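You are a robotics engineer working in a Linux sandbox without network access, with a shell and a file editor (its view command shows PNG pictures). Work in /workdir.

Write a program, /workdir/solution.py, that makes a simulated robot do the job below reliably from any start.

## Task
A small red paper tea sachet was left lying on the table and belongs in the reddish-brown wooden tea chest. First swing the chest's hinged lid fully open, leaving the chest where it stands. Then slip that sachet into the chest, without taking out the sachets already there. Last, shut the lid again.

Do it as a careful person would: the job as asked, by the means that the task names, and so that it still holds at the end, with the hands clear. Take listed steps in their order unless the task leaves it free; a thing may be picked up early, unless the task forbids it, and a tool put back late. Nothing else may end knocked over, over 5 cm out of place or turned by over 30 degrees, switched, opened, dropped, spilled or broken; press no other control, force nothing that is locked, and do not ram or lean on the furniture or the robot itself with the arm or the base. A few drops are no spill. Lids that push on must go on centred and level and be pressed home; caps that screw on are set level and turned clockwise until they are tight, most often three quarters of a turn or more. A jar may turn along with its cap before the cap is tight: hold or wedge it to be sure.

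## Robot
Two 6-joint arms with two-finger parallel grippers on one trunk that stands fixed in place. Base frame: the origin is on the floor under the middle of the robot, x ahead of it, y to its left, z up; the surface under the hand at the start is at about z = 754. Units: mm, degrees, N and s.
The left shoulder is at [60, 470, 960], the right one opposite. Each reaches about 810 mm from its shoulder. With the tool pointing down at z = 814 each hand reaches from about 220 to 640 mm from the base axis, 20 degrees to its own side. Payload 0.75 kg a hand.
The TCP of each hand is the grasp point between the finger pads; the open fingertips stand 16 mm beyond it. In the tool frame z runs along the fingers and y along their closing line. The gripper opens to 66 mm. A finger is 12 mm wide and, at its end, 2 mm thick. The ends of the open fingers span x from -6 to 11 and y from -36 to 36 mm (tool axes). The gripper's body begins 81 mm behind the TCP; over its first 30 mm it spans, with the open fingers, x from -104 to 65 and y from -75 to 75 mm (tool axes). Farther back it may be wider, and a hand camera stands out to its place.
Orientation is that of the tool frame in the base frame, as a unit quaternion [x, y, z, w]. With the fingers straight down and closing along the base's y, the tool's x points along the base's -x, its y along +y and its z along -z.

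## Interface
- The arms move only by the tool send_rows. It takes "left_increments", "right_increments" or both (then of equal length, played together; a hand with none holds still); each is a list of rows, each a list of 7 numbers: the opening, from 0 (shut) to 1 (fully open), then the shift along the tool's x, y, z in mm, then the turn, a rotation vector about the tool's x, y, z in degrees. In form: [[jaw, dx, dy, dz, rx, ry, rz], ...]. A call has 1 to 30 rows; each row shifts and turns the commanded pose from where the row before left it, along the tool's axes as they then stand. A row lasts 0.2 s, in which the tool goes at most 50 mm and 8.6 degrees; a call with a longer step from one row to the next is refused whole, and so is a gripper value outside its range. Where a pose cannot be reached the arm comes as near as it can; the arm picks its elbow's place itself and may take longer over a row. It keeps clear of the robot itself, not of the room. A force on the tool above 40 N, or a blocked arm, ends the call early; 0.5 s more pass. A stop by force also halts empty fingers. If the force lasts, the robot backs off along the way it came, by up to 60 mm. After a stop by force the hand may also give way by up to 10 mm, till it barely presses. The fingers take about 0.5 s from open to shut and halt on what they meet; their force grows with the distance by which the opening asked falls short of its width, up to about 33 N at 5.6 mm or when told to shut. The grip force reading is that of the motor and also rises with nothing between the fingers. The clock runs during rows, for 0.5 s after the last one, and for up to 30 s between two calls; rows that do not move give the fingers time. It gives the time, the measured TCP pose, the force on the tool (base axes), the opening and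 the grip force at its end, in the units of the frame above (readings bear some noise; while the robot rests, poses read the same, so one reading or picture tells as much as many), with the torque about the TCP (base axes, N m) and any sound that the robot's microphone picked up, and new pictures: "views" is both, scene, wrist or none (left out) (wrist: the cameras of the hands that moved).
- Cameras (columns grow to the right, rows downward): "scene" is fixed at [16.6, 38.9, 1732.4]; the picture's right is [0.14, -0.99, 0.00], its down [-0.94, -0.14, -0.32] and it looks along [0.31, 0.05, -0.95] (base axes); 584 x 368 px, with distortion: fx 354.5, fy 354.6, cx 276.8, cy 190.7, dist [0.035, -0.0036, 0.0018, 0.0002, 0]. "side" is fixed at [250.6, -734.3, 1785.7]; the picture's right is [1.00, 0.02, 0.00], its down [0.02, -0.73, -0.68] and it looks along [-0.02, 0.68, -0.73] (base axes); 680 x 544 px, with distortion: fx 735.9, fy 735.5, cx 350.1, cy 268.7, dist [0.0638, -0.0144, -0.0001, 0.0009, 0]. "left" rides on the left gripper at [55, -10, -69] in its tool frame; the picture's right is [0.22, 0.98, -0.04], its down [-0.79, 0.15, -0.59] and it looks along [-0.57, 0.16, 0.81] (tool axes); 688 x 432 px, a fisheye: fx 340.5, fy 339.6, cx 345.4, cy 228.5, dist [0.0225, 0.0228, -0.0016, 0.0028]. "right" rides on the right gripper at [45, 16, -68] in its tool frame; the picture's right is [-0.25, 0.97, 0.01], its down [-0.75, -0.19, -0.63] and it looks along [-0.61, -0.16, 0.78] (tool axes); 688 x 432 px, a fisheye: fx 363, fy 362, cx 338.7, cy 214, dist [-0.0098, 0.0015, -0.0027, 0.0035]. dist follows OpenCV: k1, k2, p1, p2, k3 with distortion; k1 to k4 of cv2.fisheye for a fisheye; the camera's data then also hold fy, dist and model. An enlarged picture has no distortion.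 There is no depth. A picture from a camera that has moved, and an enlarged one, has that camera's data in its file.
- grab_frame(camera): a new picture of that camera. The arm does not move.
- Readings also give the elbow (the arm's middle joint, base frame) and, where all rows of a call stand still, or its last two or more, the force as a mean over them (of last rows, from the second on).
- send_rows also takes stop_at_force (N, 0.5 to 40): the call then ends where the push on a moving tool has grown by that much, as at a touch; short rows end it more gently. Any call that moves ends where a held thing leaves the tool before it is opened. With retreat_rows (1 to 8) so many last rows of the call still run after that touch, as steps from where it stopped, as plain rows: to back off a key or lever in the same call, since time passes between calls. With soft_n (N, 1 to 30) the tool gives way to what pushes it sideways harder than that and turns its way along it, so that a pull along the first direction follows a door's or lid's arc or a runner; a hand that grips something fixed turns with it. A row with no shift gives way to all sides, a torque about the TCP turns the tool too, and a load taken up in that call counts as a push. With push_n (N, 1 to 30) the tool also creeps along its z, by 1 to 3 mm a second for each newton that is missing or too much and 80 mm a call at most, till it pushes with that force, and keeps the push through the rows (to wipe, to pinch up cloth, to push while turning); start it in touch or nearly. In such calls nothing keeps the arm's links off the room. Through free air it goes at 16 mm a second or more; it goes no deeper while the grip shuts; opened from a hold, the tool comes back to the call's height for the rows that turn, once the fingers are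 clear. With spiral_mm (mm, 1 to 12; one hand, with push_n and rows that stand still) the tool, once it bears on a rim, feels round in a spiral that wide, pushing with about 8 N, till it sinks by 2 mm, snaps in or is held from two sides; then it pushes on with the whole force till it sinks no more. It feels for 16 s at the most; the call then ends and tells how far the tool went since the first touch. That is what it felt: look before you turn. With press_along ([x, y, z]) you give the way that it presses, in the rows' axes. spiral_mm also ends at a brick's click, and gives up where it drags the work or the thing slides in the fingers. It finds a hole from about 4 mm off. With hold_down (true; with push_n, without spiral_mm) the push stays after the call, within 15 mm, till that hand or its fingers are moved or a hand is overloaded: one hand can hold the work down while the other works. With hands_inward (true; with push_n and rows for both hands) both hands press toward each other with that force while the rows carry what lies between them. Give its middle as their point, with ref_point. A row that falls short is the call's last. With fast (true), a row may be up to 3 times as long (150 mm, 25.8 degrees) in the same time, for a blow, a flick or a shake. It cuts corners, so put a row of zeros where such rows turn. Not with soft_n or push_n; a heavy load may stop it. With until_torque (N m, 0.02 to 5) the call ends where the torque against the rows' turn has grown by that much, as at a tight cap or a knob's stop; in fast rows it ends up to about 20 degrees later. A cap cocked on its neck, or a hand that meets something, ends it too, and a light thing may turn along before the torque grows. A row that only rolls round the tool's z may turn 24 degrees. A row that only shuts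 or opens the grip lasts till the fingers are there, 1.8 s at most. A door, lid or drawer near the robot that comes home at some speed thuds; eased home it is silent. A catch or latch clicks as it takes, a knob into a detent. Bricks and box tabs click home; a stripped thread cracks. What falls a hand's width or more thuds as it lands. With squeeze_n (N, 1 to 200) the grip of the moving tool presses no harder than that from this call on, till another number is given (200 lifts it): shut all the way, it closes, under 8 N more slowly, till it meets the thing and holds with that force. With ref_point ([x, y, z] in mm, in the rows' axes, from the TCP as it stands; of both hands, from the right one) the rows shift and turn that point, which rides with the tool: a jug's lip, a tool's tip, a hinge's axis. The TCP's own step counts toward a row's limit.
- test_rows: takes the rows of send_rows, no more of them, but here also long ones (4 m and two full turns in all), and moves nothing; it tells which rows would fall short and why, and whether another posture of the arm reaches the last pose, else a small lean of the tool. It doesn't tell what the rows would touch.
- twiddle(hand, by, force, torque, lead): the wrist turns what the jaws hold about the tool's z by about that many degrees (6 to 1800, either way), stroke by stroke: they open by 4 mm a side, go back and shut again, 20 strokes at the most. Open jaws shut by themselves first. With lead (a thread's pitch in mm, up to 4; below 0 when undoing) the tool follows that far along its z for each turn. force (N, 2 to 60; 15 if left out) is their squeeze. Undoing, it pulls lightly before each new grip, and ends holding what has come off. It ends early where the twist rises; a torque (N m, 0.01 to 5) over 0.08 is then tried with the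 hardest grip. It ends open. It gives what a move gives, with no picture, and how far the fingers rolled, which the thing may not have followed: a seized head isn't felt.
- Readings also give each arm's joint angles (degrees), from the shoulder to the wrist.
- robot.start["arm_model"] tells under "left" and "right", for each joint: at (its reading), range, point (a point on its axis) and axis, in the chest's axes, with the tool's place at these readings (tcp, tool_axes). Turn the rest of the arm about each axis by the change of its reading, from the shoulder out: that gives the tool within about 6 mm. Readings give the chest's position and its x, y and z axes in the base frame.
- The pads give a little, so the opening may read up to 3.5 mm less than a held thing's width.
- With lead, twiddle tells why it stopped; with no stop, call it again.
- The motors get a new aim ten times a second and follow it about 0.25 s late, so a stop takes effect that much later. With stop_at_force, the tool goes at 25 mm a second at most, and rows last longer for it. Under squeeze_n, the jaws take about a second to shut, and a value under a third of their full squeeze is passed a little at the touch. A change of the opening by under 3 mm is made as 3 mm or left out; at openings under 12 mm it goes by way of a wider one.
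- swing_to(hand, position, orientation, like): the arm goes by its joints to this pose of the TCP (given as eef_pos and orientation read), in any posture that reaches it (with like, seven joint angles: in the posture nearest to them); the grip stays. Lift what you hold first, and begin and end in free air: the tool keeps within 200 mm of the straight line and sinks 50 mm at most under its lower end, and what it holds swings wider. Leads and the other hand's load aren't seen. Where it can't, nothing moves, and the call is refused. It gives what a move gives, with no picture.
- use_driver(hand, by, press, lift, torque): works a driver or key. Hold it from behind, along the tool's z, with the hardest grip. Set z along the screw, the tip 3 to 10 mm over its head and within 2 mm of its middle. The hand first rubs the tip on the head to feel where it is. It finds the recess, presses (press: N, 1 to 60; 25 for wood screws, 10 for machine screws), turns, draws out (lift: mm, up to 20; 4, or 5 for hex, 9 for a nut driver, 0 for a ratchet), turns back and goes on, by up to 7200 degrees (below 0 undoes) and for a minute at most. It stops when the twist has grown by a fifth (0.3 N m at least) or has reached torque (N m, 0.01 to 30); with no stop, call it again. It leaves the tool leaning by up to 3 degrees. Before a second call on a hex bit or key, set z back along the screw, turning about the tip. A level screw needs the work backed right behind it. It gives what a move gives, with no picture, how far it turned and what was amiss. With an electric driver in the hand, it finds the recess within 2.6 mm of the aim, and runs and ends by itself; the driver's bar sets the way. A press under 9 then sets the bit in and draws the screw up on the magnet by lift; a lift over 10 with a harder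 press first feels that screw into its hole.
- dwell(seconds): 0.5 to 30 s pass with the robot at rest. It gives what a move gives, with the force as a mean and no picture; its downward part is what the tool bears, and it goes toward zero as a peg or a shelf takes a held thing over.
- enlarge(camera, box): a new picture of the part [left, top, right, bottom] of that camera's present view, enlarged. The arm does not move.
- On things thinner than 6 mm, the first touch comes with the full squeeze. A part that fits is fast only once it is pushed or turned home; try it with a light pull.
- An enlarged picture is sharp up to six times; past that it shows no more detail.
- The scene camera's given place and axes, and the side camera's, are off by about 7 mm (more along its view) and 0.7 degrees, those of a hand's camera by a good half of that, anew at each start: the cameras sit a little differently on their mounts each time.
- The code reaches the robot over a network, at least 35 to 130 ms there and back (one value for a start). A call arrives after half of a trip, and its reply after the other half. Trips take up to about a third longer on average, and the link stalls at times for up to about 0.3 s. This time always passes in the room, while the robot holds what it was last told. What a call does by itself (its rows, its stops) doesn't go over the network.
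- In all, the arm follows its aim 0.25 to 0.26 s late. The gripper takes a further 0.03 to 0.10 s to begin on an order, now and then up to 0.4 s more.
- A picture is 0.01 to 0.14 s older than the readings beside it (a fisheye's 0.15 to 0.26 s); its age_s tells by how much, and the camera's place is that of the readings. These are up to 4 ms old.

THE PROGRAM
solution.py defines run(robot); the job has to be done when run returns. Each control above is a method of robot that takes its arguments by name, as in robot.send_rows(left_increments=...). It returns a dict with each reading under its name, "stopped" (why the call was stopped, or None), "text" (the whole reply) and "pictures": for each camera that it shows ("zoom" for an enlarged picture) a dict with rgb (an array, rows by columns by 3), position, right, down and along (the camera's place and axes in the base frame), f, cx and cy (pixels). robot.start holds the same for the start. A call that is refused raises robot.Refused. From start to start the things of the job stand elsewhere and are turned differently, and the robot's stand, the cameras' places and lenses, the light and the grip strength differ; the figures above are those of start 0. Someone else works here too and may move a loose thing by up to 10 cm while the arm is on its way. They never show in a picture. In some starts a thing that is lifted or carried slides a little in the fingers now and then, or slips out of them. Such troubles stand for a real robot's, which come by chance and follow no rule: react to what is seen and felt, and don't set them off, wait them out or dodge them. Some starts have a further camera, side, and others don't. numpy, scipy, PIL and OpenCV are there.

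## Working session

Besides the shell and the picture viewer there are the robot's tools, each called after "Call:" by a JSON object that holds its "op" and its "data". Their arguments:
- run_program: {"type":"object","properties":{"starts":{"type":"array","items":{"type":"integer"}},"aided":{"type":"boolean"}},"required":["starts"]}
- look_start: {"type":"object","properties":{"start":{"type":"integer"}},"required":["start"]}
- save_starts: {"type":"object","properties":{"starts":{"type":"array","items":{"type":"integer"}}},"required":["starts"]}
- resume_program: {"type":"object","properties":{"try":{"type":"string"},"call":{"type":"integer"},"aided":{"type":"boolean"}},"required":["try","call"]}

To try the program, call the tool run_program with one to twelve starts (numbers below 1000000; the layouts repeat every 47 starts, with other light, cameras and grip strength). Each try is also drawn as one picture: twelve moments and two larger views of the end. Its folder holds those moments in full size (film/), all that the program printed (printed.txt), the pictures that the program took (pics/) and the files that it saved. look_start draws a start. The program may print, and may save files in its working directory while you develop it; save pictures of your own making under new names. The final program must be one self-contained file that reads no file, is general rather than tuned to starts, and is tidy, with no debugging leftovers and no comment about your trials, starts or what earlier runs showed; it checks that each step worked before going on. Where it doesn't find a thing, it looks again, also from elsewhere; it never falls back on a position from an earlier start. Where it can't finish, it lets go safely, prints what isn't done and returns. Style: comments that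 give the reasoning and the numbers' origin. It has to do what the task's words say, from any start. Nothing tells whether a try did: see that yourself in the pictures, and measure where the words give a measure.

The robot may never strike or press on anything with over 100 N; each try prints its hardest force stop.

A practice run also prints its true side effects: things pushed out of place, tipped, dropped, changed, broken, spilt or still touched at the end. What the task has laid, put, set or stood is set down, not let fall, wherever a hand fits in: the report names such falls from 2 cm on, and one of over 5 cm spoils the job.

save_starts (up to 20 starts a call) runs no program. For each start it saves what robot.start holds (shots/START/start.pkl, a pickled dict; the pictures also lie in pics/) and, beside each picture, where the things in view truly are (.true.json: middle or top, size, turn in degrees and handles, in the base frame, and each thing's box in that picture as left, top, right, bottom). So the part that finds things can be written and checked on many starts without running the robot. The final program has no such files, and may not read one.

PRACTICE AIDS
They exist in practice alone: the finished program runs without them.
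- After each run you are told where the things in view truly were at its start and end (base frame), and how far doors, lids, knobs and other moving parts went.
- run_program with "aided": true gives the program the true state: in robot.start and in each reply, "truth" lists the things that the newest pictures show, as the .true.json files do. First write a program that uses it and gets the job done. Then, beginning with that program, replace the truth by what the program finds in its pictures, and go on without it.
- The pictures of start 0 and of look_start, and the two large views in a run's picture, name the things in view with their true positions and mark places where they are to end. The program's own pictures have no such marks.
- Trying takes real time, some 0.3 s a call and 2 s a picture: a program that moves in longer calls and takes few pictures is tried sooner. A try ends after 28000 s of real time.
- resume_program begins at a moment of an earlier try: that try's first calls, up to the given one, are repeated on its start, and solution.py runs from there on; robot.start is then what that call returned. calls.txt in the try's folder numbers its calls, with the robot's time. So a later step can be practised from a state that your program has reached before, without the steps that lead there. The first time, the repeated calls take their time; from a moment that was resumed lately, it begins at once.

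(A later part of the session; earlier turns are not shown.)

```bash
cd /workdir; wc -l src/*.py; cat src/e_job.py
```

```text
  140 src/a_geom.py
  123 src/b_fit.py
  270 src/c_models.py
  340 src/d_arm.py
  675 src/e_job.py
 1548 total
from d_arm import *  #SRC
# ------------------------------------------------------------- the workplace

# How far off a hand may be, in mm and degrees: after a long way, and just after a look.
ROUGHLY, CLOSELY = (14, 3), (5, 1.5)


class Workplace:
    """The arms, what is known of the chest, and the looking and planning that all steps share."""

    def __init__(self, robot):
        self.robot = robot
        self.arms = Arm(robot, "left"), Arm(robot, "right")
        self.chest = None
        self.overview = None    # the picture in which the chest was last found
        self.chosen = set()     # the plans of the present attempt
        self.failed = Counter()     # how often each plan was part of an attempt that failed

    def best_plan(self, arms, choices, room, cost):
        """Of all arms and choices, the one that best weighs room against cost: (room, arm, choice).
        A lack of room outweighs any cost; more than 15 mm or degrees of it gains nothing. One
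        failure may be chance and counts little against a plan, but each further one counts more."""
        def worth(plan):
            return (10 * min(plan[0], 0) + min(plan[0], 6) + min(plan[0], 15) / 3
                    - cost(*plan[2]) - 1.5 * self.failed[plan[1:]] ** 2)

        best = max(((room(arm, *choice), arm, choice) for choice in choices for arm in arms), key=worth)
        self.chosen.add(best[1:])
        return best

    def best_way(self, arm, choices, way, cost, opening):
        """The choice for one arm, where `way` gives the poses that each choice has to reach."""
        plan = self.best_plan([arm], choices, lambda arm, *c: arm.ease_along(way(*c), opening), cost)
        'survey' in way.__qualname__ or log('plan', way.__qualname__.split('.')[1], arm.name, plan[0], plan[2])  #DBG
        return plan[2]

    def views(self):
        """Pictures to search in: the fixed cameras', then the hands' from high over the table."""
        for arm in self.arms:
            arm.park()
        for camera in ("scene", "side"):
            if camera in self.robot.start["pictures"]:
                yield camera, View(self.robot.grab_frame(camera=camera)["pictures"][camera])
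        for y, arm in product((100, 250, 400), self.arms):
            arm.swing(pose(downward(-90 * arm.side), (330, y * arm.side, TABLE_Z + 300)))
            view = arm.look()
            arm.park()
            yield arm.name, view

    def enlarged(self, camera, view, points):
        """The part of a fixed camera's view that holds the points. A hand's is close enough as it is."""
        if view.fisheye:
            return view
        pixels = np.clip(view.project(points), 0, view.size)
        middle, half = (pixels.max(0) + pixels.min(0)) / 2, np.maximum(np.ptp(pixels, axis=0) / 2 + 15, 50)
        box = np.r_[np.maximum(middle - half, 0), np.minimum(middle + half, view.size)]
        return View(self.robot.enlarge(camera=camera, box=box.astype(int).tolist())["pictures"]["zoom"])

    def find_chest(self):
        """Looks where it was last seen, then wherever something is like it. The chest bears out
        0.6 to 0.9 of the model's edges, other things less."""
        known = [self.chest] if self.chest else []
        for camera, view in self.views():
            likely = red_rectangles(view, level_grid((500, 0, TABLE_Z + 60), 600, 5), (175, 315), 0.14, 3)
            best = least = 0.55 if known else 0.62
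            for guess in known + [Chest(shifted(T, -60 * UP), 1.0, 0) for T in likely]:
                corners = guess.world(list(product((-90, 120), (-165, 165), (0, 200))))
                overview = self.enlarged(camera, view, corners)
                chest, share = fit_chest(overview, guess)
                log('chest', camera, chest.T[:3, 3], chest.yaw, chest.scale, chest.angle, share); tell(self)  #DBG
                if share > best:
                    best, self.chest, self.overview = share, chest, overview
                if share > 0.7:
                    break
            if best > least:
                return
        raise Setback("the chest was not found")

    def locate(self, arm, doubt=CLOSELY, angles=None, along=None):
        """Learns from the hand camera where the hand is against the chest, and the lid's angle.
        With `along`, the hand's place is corrected only in that direction."""
        if angles is None:
            angles = [Chest.OPEN if self.chest.angle > Chest.OPEN - 1.5 else self.chest.angle]
        view = arm.look()
        if arm.held:
            arm.check_held(view)
        T, angle, share = arm.sight_chest(view, self.chest, angles, *doubt)
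        log('  sight chest', T[:3, 3] - arm.tool()[:3, 3], to_rotvec(arm.tool()[:3, :3].T @ T[:3, :3]), 'angle', angle, 'share', share)  #DBG
        if share < 0.5:
            raise Setback("the hand camera does not show the chest where it was")
        if along is not None:
            T = shifted(arm.tool(), nudge(arm.tool(), T)[:3] @ along * along)
        arm.learn(T)
        self.chest.angle = np.clip(angle, 0, Chest.OPEN)


# ------------------------------------------------------------------- the lid

class Lid:
    """Opening and shutting. The left hand works the lid, the right one steadies the chest."""

    # The hinge is about as stiff as the chest's grip on the table. Past this angle the force on
    # the lid is mostly level and would slide the chest, so there the other hand holds it down.
    HALF_OPEN = 45

    def __init__(self, place):
        self.place = place
        self.arm, self.helper = place.arms
        self.surveyed = None    # the angle that the hand camera last measured

    def is_open(self):
        # The scene camera reads a raised lid to within 2 degrees.
        return self.place.chest.angle > Chest.OPEN - 4

    def is_shut(self):
        # From above, a lid that is ajar looks much like a shut one. The hand camera sees the gap,
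        # which is a millimetre wide at 0.35 degrees.
        return self.place.chest.angle < 20 and self.surveyed < 0.35

    def survey(self, low, high, arm=None):
        """Looks from where both base and lid are in view, which tells the angle to a degree. It is
        sought between low and high. An upright lid's lean shows only from above its top."""
        place, arm, chest = self.place, arm or self.arm, self.place.chest

        def way(back, turn, pitch):
            spot = (-back - 10, -1.5 * turn, 250) if high > 85 else (-back, -1.5 * turn, 170)
            return [placing(downward(chest.yaw + turn, pitch), TIP, chest.world(spot))]

        choice = place.best_way(arm, product((115, 140), range(-45, 46, 15), (20, 30)), way,
                                lambda back, turn, pitch: abs(turn) / 15 + pitch / 10 - back / 25, JAWS)
        arm.approach(*way(*choice), jaw=JAWS)
        low, high = np.clip((low, high), 0, Chest.OPEN)
        place.locate(arm, ROUGHLY, np.linspace(low, high, int(high - low) // 6 + 2))
        if self.surveyed is None:   # the fixed camera's error is the same for both arms
            self.helper.estimate[6:] = arm.estimate[6:]
        self.surveyed = chest.angle
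        log(' survey', chest.angle, arm.estimate, arm.errors[1] - arm.estimate[6:], to_rotvec(arm.errors[2])); tell(place)  #DBG

    def turn_by_knob(self, goal):
        """Pinches the knob, which then pivots between the pads, and leads it along its arc."""
        place, chest = self.place, self.place.chest
        start, lifting = chest.angle, goal > chest.angle

        def pinch(angle, roll, pitch):
            # The knob's middle stands 12 mm off the lid. It is taken as deep between the fingers
            # as leaves their nearer corner 3 mm clear of the wood.
            (x, corner), slant = (1.3, 2.8) if lifting else (4, -4.4), np.radians(pitch + start)
            depth = min((9 - corner * np.cos(slant)) / np.sin(slant), 11.5)
            R = chest.T[:3, :3] @ rot("y", angle) @ rot("x", roll) @ downward(0, pitch + angle)
            return placing(R, (x, 0, TIP[2] - depth), chest.knob(angle))

        def before(T, distance):
            # At an upright lid the fingers come in almost level, and sagging would catch its rim.
            return shifted(drawn_back(T, distance), 9 * (not lifting) * UP)

        def way(*choice):
            # The first look needs both ends of the lid. An upright one shows them only from lower down.
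            arc = [pinch(angle, *choice) for angle in np.linspace(start, goal, 3)]
            lookout = drawn_back(arc[0], 85) if lifting else shifted(drawn_back(arc[0], 115), -55 * UP)
            return lookout, before(arc[0], 65), *arc, drawn_back(arc[-1], 30)

        def plan(arm):
            pitches = (30, 40, 20, 50) if lifting else (75, 65, 85, 55)
            return place.best_plan([arm], product(range(-60, 61, 15), pitches),
                                   lambda arm, *choice: arm.ease_along(way(*choice), 45),
                                   lambda roll, pitch: abs(roll) / 15 + pitches.index(pitch) / 2)

        room, arm, choice = plan(self.arm)
        if room < 1 and self.helper.parked:     # a far chest that faces the other shoulder
            room, arm, choice = max((room, arm, choice), plan(self.helper), key=lambda p: p[0])
        log('plan', 'turn_by_knob', arm.name, room, choice)  #DBG
        if arm is self.helper:
            self.arm.park()
            self.survey(start, start, arm)
        arm.approach(way(*choice)[0], jaw=45)
        # The closer the look, the less of the chest it shows and the more glare misleads it. So each
        # is given only the doubt that the way since the last one leaves.
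        place.locate(arm, (3, 1) if lifting else (8, 2))
        run_up = before(pinch(chest.angle, *choice), 25)
        arm.move(drawn_back(run_up, 40), run_up)
        trim = run_up[:3, 3] - arm.tool()[:3, 3]    # by how much the arm falls short on this way
        place.locate(arm, (2, 0.6))
        target = pinch(chest.angle, *choice)
        for attempt in range(3):
            if attempt:     # the joints stick on short moves, so each attempt takes a run-up
                arm.move(before(target, 25))
            arm.move(shifted(target, trim), step=10)
            trim += target[:3, 3] - arm.tool()[:3, 3]
            miss = (inverse(arm.tool()) @ target)[:3, 3]
            log(' knob miss', miss); tell(place)  #DBG
            if np.all(np.abs(miss) < np.add((4, 6, 5), attempt)):   # there the pads are 16 mm wide
                break
        arm.grip(0, squeeze_n=25)
        log(' gripped', arm.opening / chest.scale)  #DBG
        if arm.opening < 5:
            raise Setback("the fingers missed the knob")
        with suppress(Setback):     # should the knob slip out, the survey tells how far it got
            # The lead of 5 mm makes up for the arm's sag under the lid.
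            arm.move(*[shifted(pinch(angle, *choice), 5 * lifting * UP)
                       for angle in np.linspace(chest.angle, goal, 10)])
        arm.grip(45)
        arm.move(drawn_back(arm.tool(), 30))
        if arm is self.helper:
            arm.park()
        self.survey(*sorted((start, goal)))

    def hold_chest(self):
        """The helper lays its shut fingers across the rim of the side wall and presses down."""
        place, arm, chest = self.place, self.helper, self.place.chest

        def way(x, beyond, turn, pitch):
            # The soft arm presses with some 15 N when sent 7 mm too deep. That is surer than
            # push_n, whose force reading holds as much friction.
            T = placing(downward(chest.yaw - turn * arm.side, pitch), (8.4 + beyond / 5, 0, TIP[2] - beyond),
                        chest.world((x, 144 * arm.side, 45)))
            pressing = shifted(T, 7 * (T[:3, 0] - UP))
            return shifted(drawn_back(T, 60), 50 * UP), shifted(T, 25 * UP), T, pressing

        def cost(x, beyond, turn, pitch):
            return -x / 8 - beyond + abs(turn - 70) / 15 + abs(pitch - 55) / 10

        def plan():
            choices = product((-45, -58, -68), (12, 6, 0), range(30, 101, 10), (45, 55, 60, 65))
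            return way(*place.best_way(arm, choices, way, cost, 0))

        far = plan()[0]
        arm.approach(shifted(drawn_back(far, 70), 40 * UP), far, jaw=45)
        place.locate(arm, ROUGHLY)
        _, near, touching, pressing = plan()    # anew, now that the hand's error is known
        arm.move(near, strict=False)
        place.locate(arm)
        arm.grip(0, squeeze_n=20)
        arm.move(touching, pressing, step=8, strict=False)
        log(' held', arm.tool()[:3, 3] - pressing[:3, 3], arm.reply['right_wrist_force']); tell(place)  #DBG
        if not 5 < arm.tool()[2, 3] - pressing[2, 3] < 30:      # the rim keeps them some 13 mm short
            raise Setback("the helper's fingers did not come to rest on the rim")

    def let_chest_go(self):
        """Lifts the fingers off the rim before drawing them back, lest they drag the chest."""
        arm = self.helper
        if not arm.parked:
            T = arm.tool()
            arm.move(shifted(T, 25 * (UP - T[:3, 0])), shifted(drawn_back(T, 130), 100 * UP), strict=False)
            arm.park()
            log(' let go'); tell(self.place)  #DBG

    @contextmanager
    def steadied(self):
        try:
            self.hold_chest()
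            yield
        finally:
            self.let_chest_go()

    def touching(self, angle, outside, depth, y, R):
        """The pose in which the shut fingers, `depth` past the lid's front edge, touch the lid."""
        chest = self.place.chest
        fingers = np.concatenate([finger_outline(0, side, np.arange(80.0)) for side in (-1, 1)])
        on_lid = (fingers - TIP) @ R.T @ chest.T[:3, :3] @ rot("y", angle) / chest.scale
        along, across = on_lid[:, 0] + depth, on_lid[:, 2]
        if outside:
            z = 36 - across[along > 0].min()
        else:       # the rim of the lid's front wall or its ceiling, whichever comes first
            z = min(-across[abs(along - 3) < 3].max(initial=-99), 30 - across[along > 0].max())
        return placing(R, TIP, chest.world(apply(chest.lid(angle), (depth - 155, y, z))))

    def push_open(self):
        """Pushes the half-open lid from inside. The first push ends well short of the stop and
        shows how far the lid trails the hand, so that the second does not shove the chest."""
        arm, chest = self.arm, self.place.chest
        start = chest.angle

        def touch(angle, y, turn, pitch):
            R = downward(chest.yaw + turn, np.interp(angle, (self.HALF_OPEN, Chest.OPEN), (55, pitch)))
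            depth = np.interp(angle, (self.HALF_OPEN, 70), (30, 22))
            return self.touching(angle, False, depth, y * arm.side, R)

        def way(*choice):
            poses = [touch(angle, *choice) for angle in (start - 10, 70, 100)]
            return drawn_back(poses[0], 60), *poses
< truncated lines 287-410 >
...is=1).max() > 0.5

    def find(self):
        """The sachet, and the picture that shows it."""
        place, chest = self.place, self.place.chest
        grid = level_grid((450, 0, TABLE_Z + 2.5), 500, 3)
        for camera, view in place.views():
            hidden = chest.hides(grid, view.pose[:3, 3], 3)
            for T in red_rectangles(view, grid, Sachet.SIZE[:2] * chest.scale, 0.8, 5, hidden):
                guess = Sachet(T, chest.scale)
                sachet, share = fit_sachet(place.enlarged(camera, view, guess.corners()), guess)
                log('sachet', camera, sachet.centre, sachet.yaw, 'w', sachet.scale * 60, chest.scale * 60, share)  #DBG
                if share > 0.78:
                    return sachet, view
        raise Setback("the sachet was not found")

    def bare_table(self, sachet, view):
        """A function from points to their distance from the table's edge and from other things.
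        The chest and the robot's plate are left out, since their shapes are known anyway."""
        grid, eye = level_grid(sachet.centre, 360, 3), view.pose[:3, 3]
        # The sachet and its shadow, up to 18 mm wide, may cover part of the table's edge,
        # which is therefore drawn through from what shows on either side.
        covered = box_distance(apply(inverse(sachet.T), grid), -sachet.half, sachet.half) < 18
        seen = sharp_edges(view, grid) & ~(covered | self.place.chest.hides(grid, eye, 15)
                                           | behind(grid, eye, [PLATFORM], 20))
        near = (seen & (np.linalg.norm(grid - sachet.centre, axis=2) < 200)).astype(np.uint8)
        lines, through = cv2.HoughLinesP(near, 1, np.pi / 180, 25, minLineLength=55, maxLineGap=45), 0 * near
        if lines is not None:
            cv2.polylines(through, lines.reshape(-1, 2, 2), False, 1)
        bounds = cKDTree(grid[np.where(covered, through > 0, seen) | ~view.shows(view.project(grid))])
        show_table(view, grid, np.where(covered, through > 0, seen))  #DBG
        return lambda points: bounds.query(points)[0]

    def room(self, arm, poses, opening):
        """The least room that the arm has at the poses, with the chest in the way too."""
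        chest, hand = self.place.chest, hand_outline(opening)
        return min(min(arm.ease(T, opening), chest.distance(apply(T, hand)).min()) for T in poses)

    def in_slot(self, held, slope):
        """The tool pose that leans the held sachet on the divider like the others, as deep as
        the fingers allow: they are too wide for the compartment and stay 5 mm above its walls."""
        chest, R = self.place.chest, rot("y", -slope)
        rise = Sachet.SIZE[0] / 2 - (Chest.DIVIDER[2] - Chest.FLOOR) / R[2, 0]
        middle = Chest.DIVIDER + (0, self.slot, 0) + R @ (rise, 0, 5)
        T = pose(chest.T[:3, :3] @ R, chest.world(middle)) @ inverse(held.T)
        lack = max(50 - chest.own(apply(T, TIP))[2], 2)
        return shifted(T, chest.T[:3, :3] @ R[:, 0] * lack * chest.scale / R[2, 0])

    def plan_pick(self, sachet):
        """The same arm must also reach the compartment, holding the sachet as it took it."""
        @lru_cache
        def room_at_slot(arm, lean):
            held = Sachet(inverse(astride(sachet, 0, lean, 1, 0, -3, 12)) @ sachet.T, sachet.scale)
            return max(min(arm.ease(T), above_table(T)) for T in (self.in_slot(held, s) for s in self.SLOPES))

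        def room(arm, *choice):
            poses = [astride(sachet, *choice, *stage) for stage in ((10, -6), (0, 11), (0, 11, 12))]
            return min(self.room(arm, poses + [shifted(poses[0], 100 * UP)], JAWS),
                       2 * room_at_slot(arm, choice[1]) + 5)

        return self.place.best_plan(self.place.arms, product((0, 180), (-20, -10, 0, 10), (-1, 1)), room,
                                    lambda flip, lean, side: abs(lean) / 6)

    @staticmethod
    def come_down(arm, sachet, hover, T, jaw):
        """Sets the fingers down at T, steering by the sachet. They are sent too deep, so that
        stopping short proves a touch; the result is how much higher than T that was."""
        for stop, doubt in ((hover, ROUGHLY), (shifted(T, 22 * UP), CLOSELY)):
            arm.approach(stop, jaw=jaw)
            tool, share = arm.sight_sachet(arm.look(), sachet, *doubt)
            log('  sight sachet', tool[:3, 3] - arm.tool()[:3, 3], to_rotvec(arm.tool()[:3, :3].T @ tool[:3, :3]), 'share', share)  #DBG
            if share < 0.6:
                raise Setback("the sachet is no longer where it was")
            arm.learn(tool)
        for depth in (4, 8):
            arm.move(shifted(T, -depth * UP), step=6)
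            high = arm.tool()[2, 3] - T[2, 3]
            if high > 1.5 - depth:
                return high
        raise Setback("the fingers met nothing where they came down")

    def slide(self, sachet, bare):
        """Where the open hand would not fit round the sachet, the fingertips press on top of it and
        slide it to the nearest place where it will: straight, or round the chest's corner. Tells
        whether there was such a way."""
        chest, spread = self.place.chest, 24

        def cost(course):
            # It should come no nearer to the table's edge or to other things, and end well clear.
            clear = bare(sachet.centre + course)
            lack = max(min(clear[0], self.BARE) - clear.min(), 0) + max(self.BARE + 12 - clear[-1], 0)
            return np.linalg.norm(np.diff(course, axis=0), axis=1).sum() + 10 * lack

        @lru_cache(None)
        def room_after(*shift):
            return self.plan_pick(Sachet(shifted(sachet.T, shift), sachet.scale))[0]

        courses = [np.r_[np.linspace((0, 0, 0), bend, 8, endpoint=False), np.linspace(bend, (x, y, 0), 9)]
                   @ chest.T[:3, :3].T for x in range(-100, 161, 20) for y in range(-260, 261, 20)
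                   for bend in ((x / 2, y / 2, 0), (x, 0, 0), (0, y, 0), (x / 4, y, 0))]
        outline = apply(sachet.T, sachet.outline_from(sachet.centre + 500 * UP)[::6, 0] * sachet.scale)
        gap = min(chest.distance(outline).min() - 1, 5)
        for wanted, course in product((11, 6), sorted(courses, key=cost)):
            if ((sachet.centre + course[-1])[0] < PLATFORM[1][0] + 60
                    or chest.distance(outline + course[:, None]).min() < gap
                    or room_after(*course[-1]) < wanted):
                continue

            def way(yaw, pitch):
                corner = TIP + (5 * np.sign(pitch), 0, 0)
                T = placing(downward(yaw, pitch), corner, sachet.centre + sachet.half * UP)
                return [drawn_back(T, 100)] + [shifted(T, shift) for shift in course[::4]]

            room, arm, choice = self.place.best_plan(
                self.place.arms, product(range(-150, 181, 30), (0, 15, -15, -30)),
                lambda arm, *c: self.room(arm, way(*c), spread), lambda yaw, pitch: abs(pitch) / 10)
            if room > 3:
                log('plan slide', arm.name, room, choice, course[8], course[-1], cost(course))  #DBG
                hover, *poses = way(*choice)
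                high = self.come_down(arm, sachet, hover, poses[0], spread)
                log(' down', high); tell(self.place)  #DBG
                arm.move(*[shifted(T, (high - 3) * UP) for T in poses[1:]], step=8)
                arm.move(shifted(arm.tool(), 30 * UP))
                log(' slid'); tell(self.place)  #DBG
                return True
        return False

    def pick(self, sachet, arm, choice):
        """The jaws may be only a millimetre wider than the sachet. So one finger is set down
        beside it and keeps nudging it along while the hand rolls upright: the other finger then
        comes down just beyond the far edge."""
        def hand(*stage):
            return astride(sachet, *choice, *stage)

        high = self.come_down(arm, sachet, shifted(hand(10, -6), 100 * UP), hand(10, -6), JAWS)
        arm.move(*[shifted(hand(9 - k, 2 + k), high * UP) for k in np.linspace(0, 9, 8)], step=3)
        # Held off its middle, it later reaches down to the compartment's floor.
        arm.move(shifted(hand(0, 11, 14), (high - 1.5) * UP), step=4)
        log(' astride', high, arm.tool()[2, 3] - hand(0, 11)[2, 3] - high)  #DBG
        if arm.tool()[2, 3] - hand(0, 11)[2, 3] - high > 3.5:
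            raise Setback("a finger came down on the sachet")
        arm.grip(0, squeeze_n=self.SQUEEZE)
        centred = hand(0, sachet.half[1] - JAWS / 2, 11)
        arm.held = Sachet(inverse(centred) @ sachet.T @ pose(rot("z", choice[0])), sachet.scale)
        self.picked_at = arm.tool()
        arm.move(shifted(arm.tool(), 18 * UP), step=8)
        arm.check_held(arm.look())

    def take_up(self):
        """Picks the sachet up, after sliding it clear if need be; gives the arm that has it."""
        for slides_left in (3, 2, 1, 0):
            sachet, view = self.find()
            bare = self.bare_table(sachet, view)
            room, arm, choice = self.plan_pick(sachet)
            log('plan pick', arm.name, room, choice, bare(sachet.centre))  #DBG
            lies_clear = room >= 6 and bare(sachet.centre) > self.BARE
            if lies_clear or not slides_left or not self.slide(sachet, bare):
                break
        if room < -3:
            raise Setback("no hand can get round the sachet")
        self.pick(sachet, arm, choice)
        return arm

    def put_in(self, arm):
        """Carries it low to the compartment, looking on the way how it sits in the fingers."""
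        place, chest = self.place, self.place.chest

        def way(slope, long_way, turn):
            # From the lookout the camera sees the base past the sachet, from closer up only the lid.
            lookout = placing(downward(chest.yaw + turn, 25), TIP, chest.world((-125, -turn, 130)))
            raised = shifted(arm.tool(), (lookout[2, 3] - arm.tool()[2, 3]) * UP)
            # It goes round the chest's corner, where it would land flat on the table if it slipped.
            # At 55 mm above its place, its lower edge clears the front wall by 15.
            out = shifted(raised, min(nudge(raised, lookout)[:3] @ chest.T[:3, 0], 0) * chest.T[:3, 0])
            target = self.in_slot(arm.held, slope)
            over = shifted(target, 55 * UP)
            return (raised, *map(arm.within_reach, (out, *carrying(out, lookout, long_way))),
                    shifted(over, -110 * chest.T[:3, 0]), over, target)

        def cost(slope, long_way, turn):
            return self.SLOPES.index(slope) / 2 + long_way + abs(turn) / 20

        slopes = [s for s in self.SLOPES if above_table(self.in_slot(arm.held, s)) > 0] or [min(self.SLOPES)]
        choice = place.best_way(arm, product(slopes, (False, True), (0, -25, 25)), way, cost, JAWS)
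        poses = way(*choice)
        # The sachet has fixed the hand's height and tilt, but may itself have been pushed along the
        # table. The lid alone tells the place along the hinge well, but not the distance from it.
        for leg, doubt, along in ((poses[:-3], ((14, 14, 3), 0.8), None),
                                  (poses[-3:-1], CLOSELY, chest.T[:3, 1])):
            arm.move(*leg)
            place.locate(arm, doubt, [Chest.OPEN], along)
        target = self.in_slot(arm.held, choice[0])
        arm.move(shifted(target, 45 * UP), target, step=8)
        log(' placed', arm.tool()[:3, 3] - target[:3, 3])  #DBG
        arm.check_held(arm.look())
        log(' lowest', chest.own(apply(arm.tool(), arm.held.corners()))[:, 2].min())  #DBG
        # It is let go only once its lower edge is within 2 cm of the compartment's floor. Otherwise
        # it has swung in the fingers and can be stood upright only after being taken up anew.
        if chest.own(apply(arm.tool(), arm.held.corners()))[:, 2].min() > Chest.FLOOR + 19:
            arm.move(*poses[-2:-4:-1])
            self.put_back()
            raise Setback("the sachet caught on the compartment's edge")
        # Upward too, lest the sagging fingers drag the chest by its dividers.
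        arm.let_go(shifted(drawn_back(arm.tool(), 25), 12 * UP))
        arm.move(shifted(drawn_back(arm.tool(), 30), 60 * UP))

    def stow(self):
        self.put_in(next((arm for arm in self.place.arms if arm.holds()), None) or self.take_up())

    def put_back(self):
        """Lays a sachet that could not be stowed down where it was taken up."""
        for arm in self.place.arms:
            if arm.holds():
                arm.move(arm.aloft(arm.tool()), strict=False)
                arm.swing(arm.aloft(self.picked_at))
                arm.move(shifted(self.picked_at, 100 * UP), self.picked_at, step=15)
                arm.let_go(shifted(self.picked_at, 18 * UP))
                self.picked_at = None


# ------------------------------------------------------------------- the job

def withdraw(place):
    """Lets go of the knob and backs the hands out the way their fingers point. A hand that has
    the sachet only rises clear of the chest, so that the sachet stays low."""
    for arm in place.arms:
        try:
            if arm.holds():
                arm.move(shifted(arm.tool(), max(TABLE_Z + 140 - arm.tool()[2, 3], 0) * UP), strict=False)
            elif not arm.parked:
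                if arm.jaw == 0 and arm.opening > 3:
                    arm.grip(min(arm.opening + 25, JAWS))
                arm.move(shifted(drawn_back(arm.tool(), 70), 15 * UP), strict=False)
                arm.park()
        except (Setback, place.robot.Refused) as trouble:
            print(f"The {arm.name} hand could not withdraw: {trouble}")


def achieve(place, name, act, is_done, tries=6):
    """Looks, acts and looks again, till the pictures show the step done or the tries are spent."""
    place.chosen.clear()
    for attempt in range(tries + 1):
        try:
            if not any(arm.holds() for arm in place.arms):
                place.find_chest()
                if is_done():
                    return True
            if attempt < tries:
                place.failed.update(place.chosen)
                place.chosen.clear()
                act()
        except (Setback, place.robot.Refused) as trouble:
            print(f"Setback while trying to {name}: {trouble}")
            log('SETBACK', trouble)  #DBG
            withdraw(place)
    return False


def run(robot):
    place = Workplace(robot)
    lid, stowing = Lid(place), Stowing(place)
    steps = [("open the lid", lid.open, lid.is_open),
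             ("put the sachet into the chest", stowing.stow, stowing.is_done),
             ("shut the lid", lid.shut, lid.is_shut)]
    for number, step in enumerate(steps):
        if not achieve(place, *step):
            with suppress(Setback, robot.Refused):
                stowing.put_back()
            withdraw(place)
            print("Not done:", "; ".join(name for name, _, _ in steps[number:]))
            return
    print("Done: the sachet is in the chest and the lid is shut.")
```

```bash
cd /workdir; sed -n 285,412p src/e_job.py
```

```text
                                     lambda y, turn, pitch: y / 20 + abs(turn) / 30 + pitch / 20, 0)
        goal, errors = 78 if start < 70 else Chest.OPEN, arm.errors
        for _ in range(4):
            before = chest.angle
            arm.errors = errors     # the pushes must be alike for the lag to carry over
            poses = [touch(angle, *choice) for angle in np.r_[np.arange(before - 10, goal, 4), goal]]
            arm.move(drawn_back(poses[0], 60), jaw=0)
            arm.move(*poses)
            arm.move(touch(goal - 15, *choice), drawn_back(touch(goal - 15, *choice), 40))
            log(' to', goal)  #DBG
            self.survey(before, goal)
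            stuck = chest.angle < before + 1
            if chest.angle > Chest.OPEN - (5 if stuck else 0.5):
                return
            if stuck:
                break
            goal += min(Chest.OPEN + 2 - chest.angle, 24 if goal < Chest.OPEN else 2.5)
        raise Setback("the lid did not go fully open")

    def push_shut(self):
        """Eases the half-open lid down from above, and presses on till it gives no more."""
        arm, chest = self.arm, self.place.chest
        start = chest.angle

        def touch(angle, y, turn, pitch):
            return self.touching(angle, True, 32, y, downward(chest.yaw + turn, pitch))

        def way(*choice):
            poses = [touch(angle, *choice) for angle in (start + 8, start / 2, -4)]
            over = shifted(poses[0], 45 * UP)
            return shifted(over, -80 * chest.T[:3, 0]), over, *poses

        def cost(y, turn, pitch):       # beside the knob, and not slanting across it
            return 9 * (y * turn > 0) + abs(turn) / 30 + pitch / 10

        choices = product((-30, 30), range(-60, 61, 15), (35, 45, 55, 65))
        choice = self.place.best_way(arm, choices, way, cost, 0)
        angles = np.r_[np.arange(start + 8, 8, -4), np.arange(7, -3, -1.5)]
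        arm.move(*way(*choice)[:2], *[touch(angle, *choice) for angle in angles], jaw=0)
        for angle in range(-4, -13, -2):    # 4 mm each
            height = arm.tool()[2, 3]
            arm.move(touch(angle, *choice))
            if arm.tool()[2, 3] > height - 1.5:
                break
        arm.move(shifted(arm.tool(), 40 * UP))
        self.survey(0, start)

    def open(self):
        chest = self.place.chest
        self.survey(chest.angle - 18, chest.angle + 18)
        if chest.angle < self.HALF_OPEN - 8:
            self.turn_by_knob(self.HALF_OPEN + 2)
        if chest.angle < self.HALF_OPEN - 8:
            raise Setback("the lid did not come up with the knob")
        with self.steadied():
            self.push_open()

    def shut(self):
        chest = self.place.chest
        self.survey(chest.angle - 18, chest.angle + 18)
        if chest.angle > self.HALF_OPEN + 15:
            with self.steadied():
                self.turn_by_knob(self.HALF_OPEN)
        if chest.angle > self.HALF_OPEN + 15:
            raise Setback("the lid did not come down with the knob")
        self.push_shut()


# ---------------------------------------------------------------- the sachet

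def astride(sachet, flip, lean, side, roll, push, slide=0):
    """The open hand across the sachet's width with one fingertip on the table, `push` mm past
    that side's edge, and the other raised by the roll. It stands `slide` mm off the middle."""
    corner = 5 * np.sign(lean)      # of the fingertip, which is lowest when the hand leans
    T = placing(rot("x", -roll * side) @ downward(0, lean), TIP + (corner, side * JAWS / 2, 0),
                np.array([slide - corner, side * (sachet.half[1] - push), -sachet.half[2]]))
    return sachet.T @ pose(rot("z", flip)) @ T


def above_table(T):
    """Room under the hand, less 15 mm for things that lie on the table."""
    return apply(T, hand_outline(JAWS))[:, 2].min() - TABLE_Z - 15


def carrying(A, B, long_way):
    """Poses from A to B that turn about the upright and tilt only late. The long way round
    serves where the short one would run the wrist into its stop."""
    yaw = wrap(heading(B[:3, 1]) - heading(A[:3, 1]))
    yaw -= 360 * np.sign(yaw) * long_way
    tilt = to_rotvec(rot("z", -yaw) @ B[:3, :3] @ A[:3, :3].T)
    return [pose(rot("z", yaw * k) @ from_rotvec(tilt * k * k) @ A[:3, :3], A[:3, 3] * (1 - k) + B[:3, 3] * k)
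            for k in np.linspace(0.1, 1, 10)]


class Stowing:
    """Taking the sachet off the table and standing it in a free compartment."""

    SLOPES = (58, 51, 65, 44, 72)   # at which it may be stood, best first: the others lean at 58
    SQUEEZE = 8                     # N: ample for a few grams, and too little to crumple it
    BARE = 48                       # of table round its middle: half its width, a nudge, a finger

    def __init__(self, place):
        self.place = place
        self.before = None      # the compartments' colours as the lid was opened
        self.slot = None        # y of the compartment that is to take the sachet
        self.picked_at = None   # the tool's pose where the sachet was taken up

    def is_done(self):
        """Whether one of the eight compartments has changed colour against the others, by 0.5 in
        the logarithm. The first look tells where there is room: bare wood is dark, most in blue."""
        chest, view = self.place.chest, self.place.overview
        patches = [chest.world(level_grid((x, y, 33), 12, 2)) for x in (-33, 30) for y in Chest.SLOTS]
        colours = np.log([sample(view.rgb, view.project(patch)).mean((0, 1)) + 10 for patch in patches])
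        log(' slots', np.exp(colours.max(1)))  #DBG
        if self.picked_at is None:
            self.before = colours
            self.slot = Chest.SLOTS[np.argmin((colours[:4] + (0, 0, 0.4)).max(1))]
        change = colours - self.before
        log(' stowed', (10 * np.linalg.norm(change - np.median(change, 0), axis=1)).round())  #DBG
        return np.linalg.norm(change - np.median(change, 0), axis=1).max() > 0.5

    def find(self):
        """The sachet, and the picture that shows it."""
        place, chest = self.place, self.place.chest
        grid = level_grid((450, 0, TABLE_Z + 2.5), 500, 3)
        for camera, view in place.views():
            hidden = chest.hides(grid, view.pose[:3, 3], 3)
            for T in red_rectangles(view, grid, Sachet.SIZE[:2] * chest.scale, 0.8, 5, hidden):
```

```bash
cd /workdir; cat src/d_arm.py
```

```text
from c_models import *  #SRC
# ---------------------------------------------------------------------- arms

class Setback(Exception):
    """A step did not go as planned; the hands withdraw and the step is planned anew."""


def downward(yaw, pitch=0.0):
    """The tool pointing down with its camera looking along yaw, then swung forward by pitch."""
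    return rot("z", yaw) @ rot("y", 180 - pitch)


def placing(R, tool_point, place):
    """The tool pose that puts a point of the tool frame at a place."""
    return pose(R, place - R @ tool_point)


def drawn_back(T, distance):
    return T @ pose(position=(0, 0, -distance))


class Arm:
    """One arm. Its methods take true poses, in the frame in which the things were found. How
    the readings differ from those is learnt from the pictures of the hand camera."""

    # Links and joint ranges as arm_model gives them (its third joint does not move).
    UPPER, CRANK, FORE, HAND = 305.9, 11.31, 300.0, 199.75
    LOW, HIGH = np.array([-175, -104, 2, -175, -105, -175]), np.array([175, 70, 178, 175, 126, 175])

    def __init__(self, robot, name):
        self.robot, self.name, self.reply = robot, name, robot.start
        self.side = 1 if name == "left" else -1
        self.shoulder = np.add(robot.start["chest position"], (60, 470 * self.side, 0))
        self.command, self.jaw = self.read(), min(self.opening, JAWS)
        self.way = np.zeros(6)          # which way each joint last turned, -1 to 1
        # A Kalman filter's state and covariance: the offsets of the six joints, which add up to
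        # the stated 2 to 6 degrees, and the shift that the fixed camera's error gives all things.
        self.estimate, self.covariance = np.zeros(9), np.diag([1, 1, 1.5, 2, 2, 2, 15, 15, 15]) ** 2
        self.errors = np.zeros(6), np.zeros(3), np.eye(3)   # in use: of joints, position, tool axes
        self.camera, self.camera_share = None, 0.0
        self.parked = False
        self.held = None                # the sachet between the fingers, in the tool frame

    @property
    def opening(self):
        return self.reply[self.name + "_opening"]

    @property
    def joints(self):
        return np.delete(self.reply[self.name + "_joint angles"], 2)

    def read(self):
        return pose(Rotation.from_quat(self.reply[self.name + "_orientation"]).as_matrix(),
                    self.reply[self.name + "_eef_pos"])

    def tool(self):
        bias, offset, twist = self.errors
        return shifted(self.forward(self.posture(self.read(), self.joints) + bias) @ pose(twist), offset)

    def joints_for(self, T, near=None):
        """The joint readings at which the tool truly is at T."""
        bias, offset, twist = self.errors
        return self.posture(shifted(T @ pose(twist.T), -offset), near) - bias

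    def learn(self, T):
        """Takes T as where the tool truly is. The joints' offsets carry over to other postures;
        what they leave unexplained is kept as well, but holds only nearby."""
        q = self.posture(self.read(), self.joints)
        H = np.column_stack([nudge(self.forward(q), self.forward(q + d)) for d in np.eye(6)] + [np.eye(6, 3)])
        news, P = nudge(self.forward(q), T) - H @ self.estimate, self.covariance
        spread = H @ P @ H.T + np.diag([3, 3, 3, 1, 1, 1]) ** 2
        spread *= max(1, news @ np.linalg.solve(spread, news) / 12)     # an odd look counts for less
        gain = P @ H.T @ np.linalg.inv(spread)
        self.estimate, self.covariance = self.estimate + gain @ news, P - gain @ H @ P
        expected = self.forward(q + self.estimate[:6])
        self.errors = self.estimate[:6], T[:3, 3] - expected[:3, 3], expected[:3, :3].T @ T[:3, :3]

    def holds(self):
        """Whether the sachet is still there. The pads give by up to 3.5 mm and its width is
        known to a few more, but fingers that have lost it shut much further."""
        if self.held and not 2 * self.held.half[1] - 9 < self.opening:
            self.held = None
        return self.held is not None

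    # ---- kinematics

    def forward(self, q):
        base = rot("z", -self.side * q[0])
        fore = base @ rot("y", q[1] + q[2])
        R = fore @ rot("z", -self.side * q[3]) @ rot("y", q[4]) @ rot("z", -self.side * q[5])
        return pose(R, self.shoulder + self.UPPER * (base @ rot("y", q[1] + self.CRANK))[:, 2]
                    + self.FORE * fore[:, 2] + self.HAND * R[:, 2])

    def wrist(self, T):
        return T[:3, 3] - self.HAND * T[:3, 2] - self.shoulder

    def posture(self, T, near=None):
        """Joint angles for T, elbow up; of the wrist's two ways, the one nearer to `near`."""
        w = self.wrist(T)
        d = np.linalg.norm(w)
        lean, above, below = np.degrees(np.arccos(np.clip(
            [w[2] / d, (self.UPPER ** 2 + d * d - self.FORE ** 2) / (2 * self.UPPER * d),
             (self.FORE ** 2 + d * d - self.UPPER ** 2) / (2 * self.FORE * d)], -1, 1)))
        R = (rot("z", heading(w)) @ rot("y", lean + below)).T @ T[:3, :3]
        roll = 0 if near is None else -self.side * near[3]
        roll += wrap(heading(R[:, 2]) - roll, 180)
        R = rot("z", -roll) @ R
        return np.array([-self.side * heading(w), lean - above - self.CRANK, above + below + self.CRANK,
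                         -self.side * roll, heading(R[[2, 0], 2]), -self.side * heading(R[1, [1, 0]])])

    def ease(self, T, opening=JAWS, near=None):
        """How much room the arm has at T, in mm or degrees, whichever limit is nearest: reach,
        joint ranges, a straight wrist (where its two roll joints whirl) or the robot's plate.
        The last 20 mm of reach are left out: there friction alone reads as a 40 N force."""
        q, spare = self.joints_for(T, near), (3, 3, 3, 8, 3, 12)
        return min((586 - np.linalg.norm(self.wrist(T) - self.errors[1])) / 2,
                   *(q - self.LOW - spare), *(self.HIGH - spare - q), 2 * (abs(q[4]) - 8),
                   box_distance(apply(self.forward(q), hand_outline(opening)), *PLATFORM).min())

    def ease_along(self, poses, opening):
        """The least ease on a way through the poses, with the wrist winding on as it really will.
        The approach to the first pose may be tighter, since it need not be exact."""
        at, q = (poses[0], None) if self.parked else (self.tool(), self.joints)
        least = np.inf
        for target in poses:
            steps = poses_between(at, target, 60, 10)
            for T in steps:
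                before, q = q, self.joints_for(T, q)
                if before is not None and abs(q[5] - before[5]) > 180:      # through the wrist's stop
                    return -180
                least = min(least, self.ease(T, opening, q) + 5 * (target is poses[0] and T is not steps[-1]))
            at = target
        return least

    def within_reach(self, T):
        """T drawn level toward the shoulder, if need be, till the arm has some reach to spare."""
        w = self.wrist(T) - self.errors[1]
        return shifted(T, unit(w * (1, 1, 0)) * min(np.sqrt(565 ** 2 - w[2] ** 2) - np.hypot(*w[:2]), 0))

    def aloft(self, T):
        """T raised so far that a swing, which may sink by 50 mm, clears the open lid, and drawn
        toward the shoulder till it is within reach."""
        T = shifted(T, max(0, TABLE_Z + 290 - T[2, 3]) * UP)
        inward = -unit(self.wrist(T) * (1, 1, 0))
        nearer = [shifted(T, inward * far) for far in range(0, 181, 20)]
        return max(nearer, key=lambda T: min(self.ease(T), 10))

    # ---- moving

    def _leading(self, q):
        """The command under which the joints come to rest at q. Friction makes each trail by an
        amount that depends on which way it turns (measured from the joint readings; the
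        shoulder's grows with its lever)."""
        lever = np.hypot(*self.wrist(self.forward(q))[:2])
        rising = np.array([0.17, -0.1, 0.25, 0.1, 0.25, 0.2])
        falling = np.array([-0.14, -lever / 190, -0.85, -0.45, -0.35, -0.12])
        return self.forward(q + falling + (rising - falling) * (self.way + 1) / 2)

    def _send(self, rows, strict=True, **options):
        """A stop is a setback; so is falling short, if strict."""
        for first in range(0, len(rows), 30):
            options[self.name + "_increments"] = rows[first:first + 30]
            self.reply = self.robot.send_rows(**options)
            (self.reply["stopped"] or "out of reach" in self.reply["text"]) and log('STOP', self.reply["stopped"], [l for l in self.reply["text"].split("\n") if not l.startswith(("left_", "right_", "chest"))])  #DBG
            trouble = self.reply["stopped"]
            if trouble or "out of reach" in self.reply["text"]:
                # The robot goes on from where it gave up, but the soft arm may rest a centimetre
                # from there. A swing to where it rests makes the commanded pose known again.
                self.command = self.read()
                with suppress(self.robot.Refused):
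                    self._swing(self.command, self.joints)
                    log('  resync', self.reply['clock'], self.read()[:3, 3] - self.command[:3, 3], self.reply["stopped"])  #DBG
                if trouble or strict:
                    raise Setback(trouble or "the arm fell short")
                return

    def _swing(self, T, q):
        self.reply = self.robot.swing_to(hand=self.name, position=T[:3, 3].tolist(),
                                         orientation=Rotation.from_matrix(T[:3, :3]).as_quat().tolist(),
                                         like=np.insert(q, 2, 0).tolist())
        self.command = self.read() if self.reply["stopped"] else T

    def move(self, *targets, step=25, jaw=None, strict=True):
        """Through the targets in straight lines, at most `step` mm a row."""
        self.jaw, self.parked = self.jaw if jaw is None else float(jaw), False
        at, q, rows = self.tool(), self.posture(self.read(), self.joints), []
        for target in targets:
            for T in poses_between(at, target, step):
                before, q = q, self.joints_for(T, q)
                self.way = np.clip(self.way + wrap(q - before) / 0.15, -1, 1)
                for command in poses_between(self.command, self._leading(q), 48, 8.4):  # a row's limits
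                    row, self.command = inverse(self.command) @ command, command
                    rows.append([self.jaw / JAWS, *row[:3, 3].tolist(), *to_rotvec(row[:3, :3]).tolist()])
            at = target
        self._send(rows, strict)
        log('  move', self.name[0], self.reply['clock'], at[:3, 3], 'err', self.tool()[:3, 3] - at[:3, 3], to_rotvec(at[:3, :3].T @ self.tool()[:3, :3]), 'F', self.reply[self.name + '_wrist_force'], 'op', self.opening, 'q', self.joints.round())  #DBG

    def grip(self, opening, **options):
        self.jaw = float(opening)
        self._send([[self.jaw / JAWS, 0, 0, 0, 0, 0, 0]] * 3, **options)
        log('  grip', self.reply['clock'], opening, options, self.opening, self.reply[self.name + '_grasp_force'])  #DBG

    def let_go(self, away):
        """Opens the jaws, takes them away and feels whether they are empty. A wide sachet that sits
        askew can stay wedged in them, to fall out later; the feeling also squares it up."""
        held, here = self.held, self.tool()
        for _ in range(3):
            self.held = None
            self.grip(JAWS)
            self.move(away, step=8)
            self.grip(40)
            self.held = held
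            if not self.holds():
                return
            log('SETBACK wedged')  #DBG
            self.move(here, step=8)
        raise Setback("the sachet stayed in the open fingers")

    def swing(self, T):
        """By the joints, through free air, so that the wrist never winds up against a stop."""
        self.errors = self.estimate[:6], self.estimate[6:], np.eye(3)
        q = self.joints_for(T)
        self._swing(self.forward(q), q)
        self.parked = False
        log('  swing', self.name[0], self.reply['clock'], T[:3, 3], self.read()[:3, 3] - T[:3, 3], self.joints.round(), self.reply["stopped"])  #DBG
        if self.reply["stopped"]:
            raise Setback(self.reply["stopped"])

    def approach(self, *poses, jaw):
        """A move that need not be exact. A parked arm first swings to above the first pose."""
        if self.parked:
            self.swing(self.aloft(poses[0]))
        self.move(*poses, jaw=jaw, strict=False)
        if abs(self.joints[4]) < 8:     # a straight move stalls where the wrist is straight too
            log('SETBACK straight')  #DBG
            self.swing(poses[-1])

    def park(self):
        """Up and to its own side, out of the way of the other arm and of the fixed cameras."""
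        if not self.parked:
            self.move(self.aloft(self.tool()), step=40, strict=False)
            self.swing(pose(downward(0), (270, 450 * self.side, 1080)))
            self.parked = True

    # ---- seeing

    def look(self):
        """A picture of the hand camera, posed where that camera truly is. Its mount is some
        3 mm off the given place; the fingers, which it always shows, tell by how much."""
        self.reply = self.robot.dwell(seconds=0.5)      # pictures are up to 0.26 s old
        view = View(self.robot.grab_frame(camera=self.name)["pictures"][self.name])
        if self.camera_share < 0.8:
            given, fingers = inverse(self.read()) @ view.pose, finger_ticks(self.opening)
            x, share = Edges(view).fit(lambda x: apply(inverse(nudged(given, x)), fingers),
                                       np.zeros(6), [4, 4, 4, 0.4, 0.4, 0.4])
            log('  camera', self.name, x, share)  #DBG
            if share >= self.camera_share:
                self.camera, self.camera_share = nudged(given, x * (share > 0.5)), share
        view.pose = self.tool() @ self.camera
        return view

    def mask(self, view, held=None):
        """1 where the fingers, or a held sachet, hide the scene. The fisheye bends the fingers,
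        so they are drawn in short pieces."""
        pieces = [finger_outline(self.opening, side, (back, back + 8))
                  for side in (-1, 1) for back in range(0, 80, 8)]
        if held:
            pieces.append(apply(held.T, level_grid(np.zeros(3), 1, 0.5).reshape(-1, 3) * (held.half + 1)))
        mask = np.zeros(view.rgb.shape[:2], np.float32)
        for piece in pieces:
            pixels = np.clip(view.lens(apply(inverse(self.camera), piece)), -3000, 3000)
            cv2.fillConvexPoly(mask, cv2.convexHull(pixels.astype(np.int32)), 1)
        return cv2.dilate(mask, np.ones((7, 7)))

    def sight_chest(self, view, chest, angles, shift, turn):
        """Where the tool truly is, judged by the chest in its picture; the lid's angle; and the
        share borne out. The fit starts from each of the angles; shift and turn say how far off
        the tool may be."""
        edges, tool, found = Edges(view), self.tool(), []
        keep(self, view, chest, angles, shift, turn)  #DBG
        edges.hidden = self.mask(view, self.held)
        for angle in angles:
            # A lid that stands at its stop is a landmark itself.
            sigma = np.r_[np.ones(3) * shift, np.ones(3) * turn, 0.01 if angle >= Chest.OPEN else 2.0]
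            x = mean = np.r_[np.zeros(6), angle]
            for search in (True, False):    # the second round knows better which edges are hidden
                shape = chest.with_lid_at(x[6]).edges_from((nudged(tool, x) @ self.camera)[:3, 3])

                def model(x):
                    return apply(inverse(nudged(tool, x) @ self.camera) @ chest.T, shape(x[6]) * chest.scale)

                x = edges.fit(model, mean, sigma)[0] if search else edges.refine(model, x, mean, sigma)
            possible = -5 < x[6] < Chest.OPEN + 4
            worth = possible, edges.evidence(model, x) - 2 * np.sum((x / sigma)[:6] ** 2)
            found.append((worth, nudged(tool, x), x[6], edges.share(model, x) * possible))
            found[-1] += (model(x),)  #DBG
        best = max(found, key=lambda f: f[0]); show('chest', edges, best[4]); found = [best[:4]]  #DBG
        return max(found, key=lambda f: f[0])[1:]

    def sight_sachet(self, view, sachet, shift, turn):
        """Where the tool truly is, judged by the lying sachet, and the share borne out."""
        edges, tool = red_edges(view, sachet), self.tool()
        edges.hidden = self.mask(view)
        shape = apply(sachet.T, sachet.outline_from(view.pose[:3, 3]) * sachet.scale)
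        x, share = edges.fit(lambda x: apply(inverse(nudged(tool, x) @ self.camera), shape),
                             np.zeros(6), [shift] * 3 + [turn] * 3)
        show('sachet', edges, apply(inverse(nudged(tool, x) @ self.camera), shape))  #DBG
        return nudged(tool, x), share

    def check_held(self, view):
        """Checks that the sachet is in the fingers, and learns how it sits there now. The pads
        leave it free to slide along itself and to swing about the closing line, but little else.
        Close by, glare may bleach it, so edges of any colour count."""
        if not self.holds():
            raise Setback("the sachet is not in the fingers")
        edges, held = Edges(view), self.held
        edges.hidden = self.mask(view)
        pinch = pose(held.T[:3, :3], TIP - held.half * UP)
        shape = held.outline_from(self.camera[:3, 3]) * held.scale

        def moved(x):
            return pinch @ nudged(np.eye(4), x) @ inverse(pinch) @ held.T

        def model(x):
            return apply(inverse(self.camera) @ moved(x), shape)

        unmoved = edges.share(model, np.zeros(6))
        x, share = edges.fit(model, np.zeros(6), [5, 1, 1.2, 1.5, 7, 1.5])
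        # If it has caught on something, it has swung much further. That takes good evidence and no
        # outward slide, because the rim of a wall that hides its end can pass for that end.
        for swing in (30, 42, 54):
            swung, evidence = edges.fit(model, [2, 0, 0, 0, swing, 0], [1.5, 1, 1.2, 1.5, 5, 1.5])
            if evidence > max(share, 0.72, unmoved + 0.5) and swung[0] > -3:
                x, share = swung, evidence
        show('held', edges, model(x))  #DBG
        log(' HELD', moved(x)[:3, 3], x, edges.share(model, 0 * x), share, self.opening); tell(self)  #DBG
        if share > max(0.6, unmoved + 0.15):
            self.held = Sachet(moved(x), held.scale)
```

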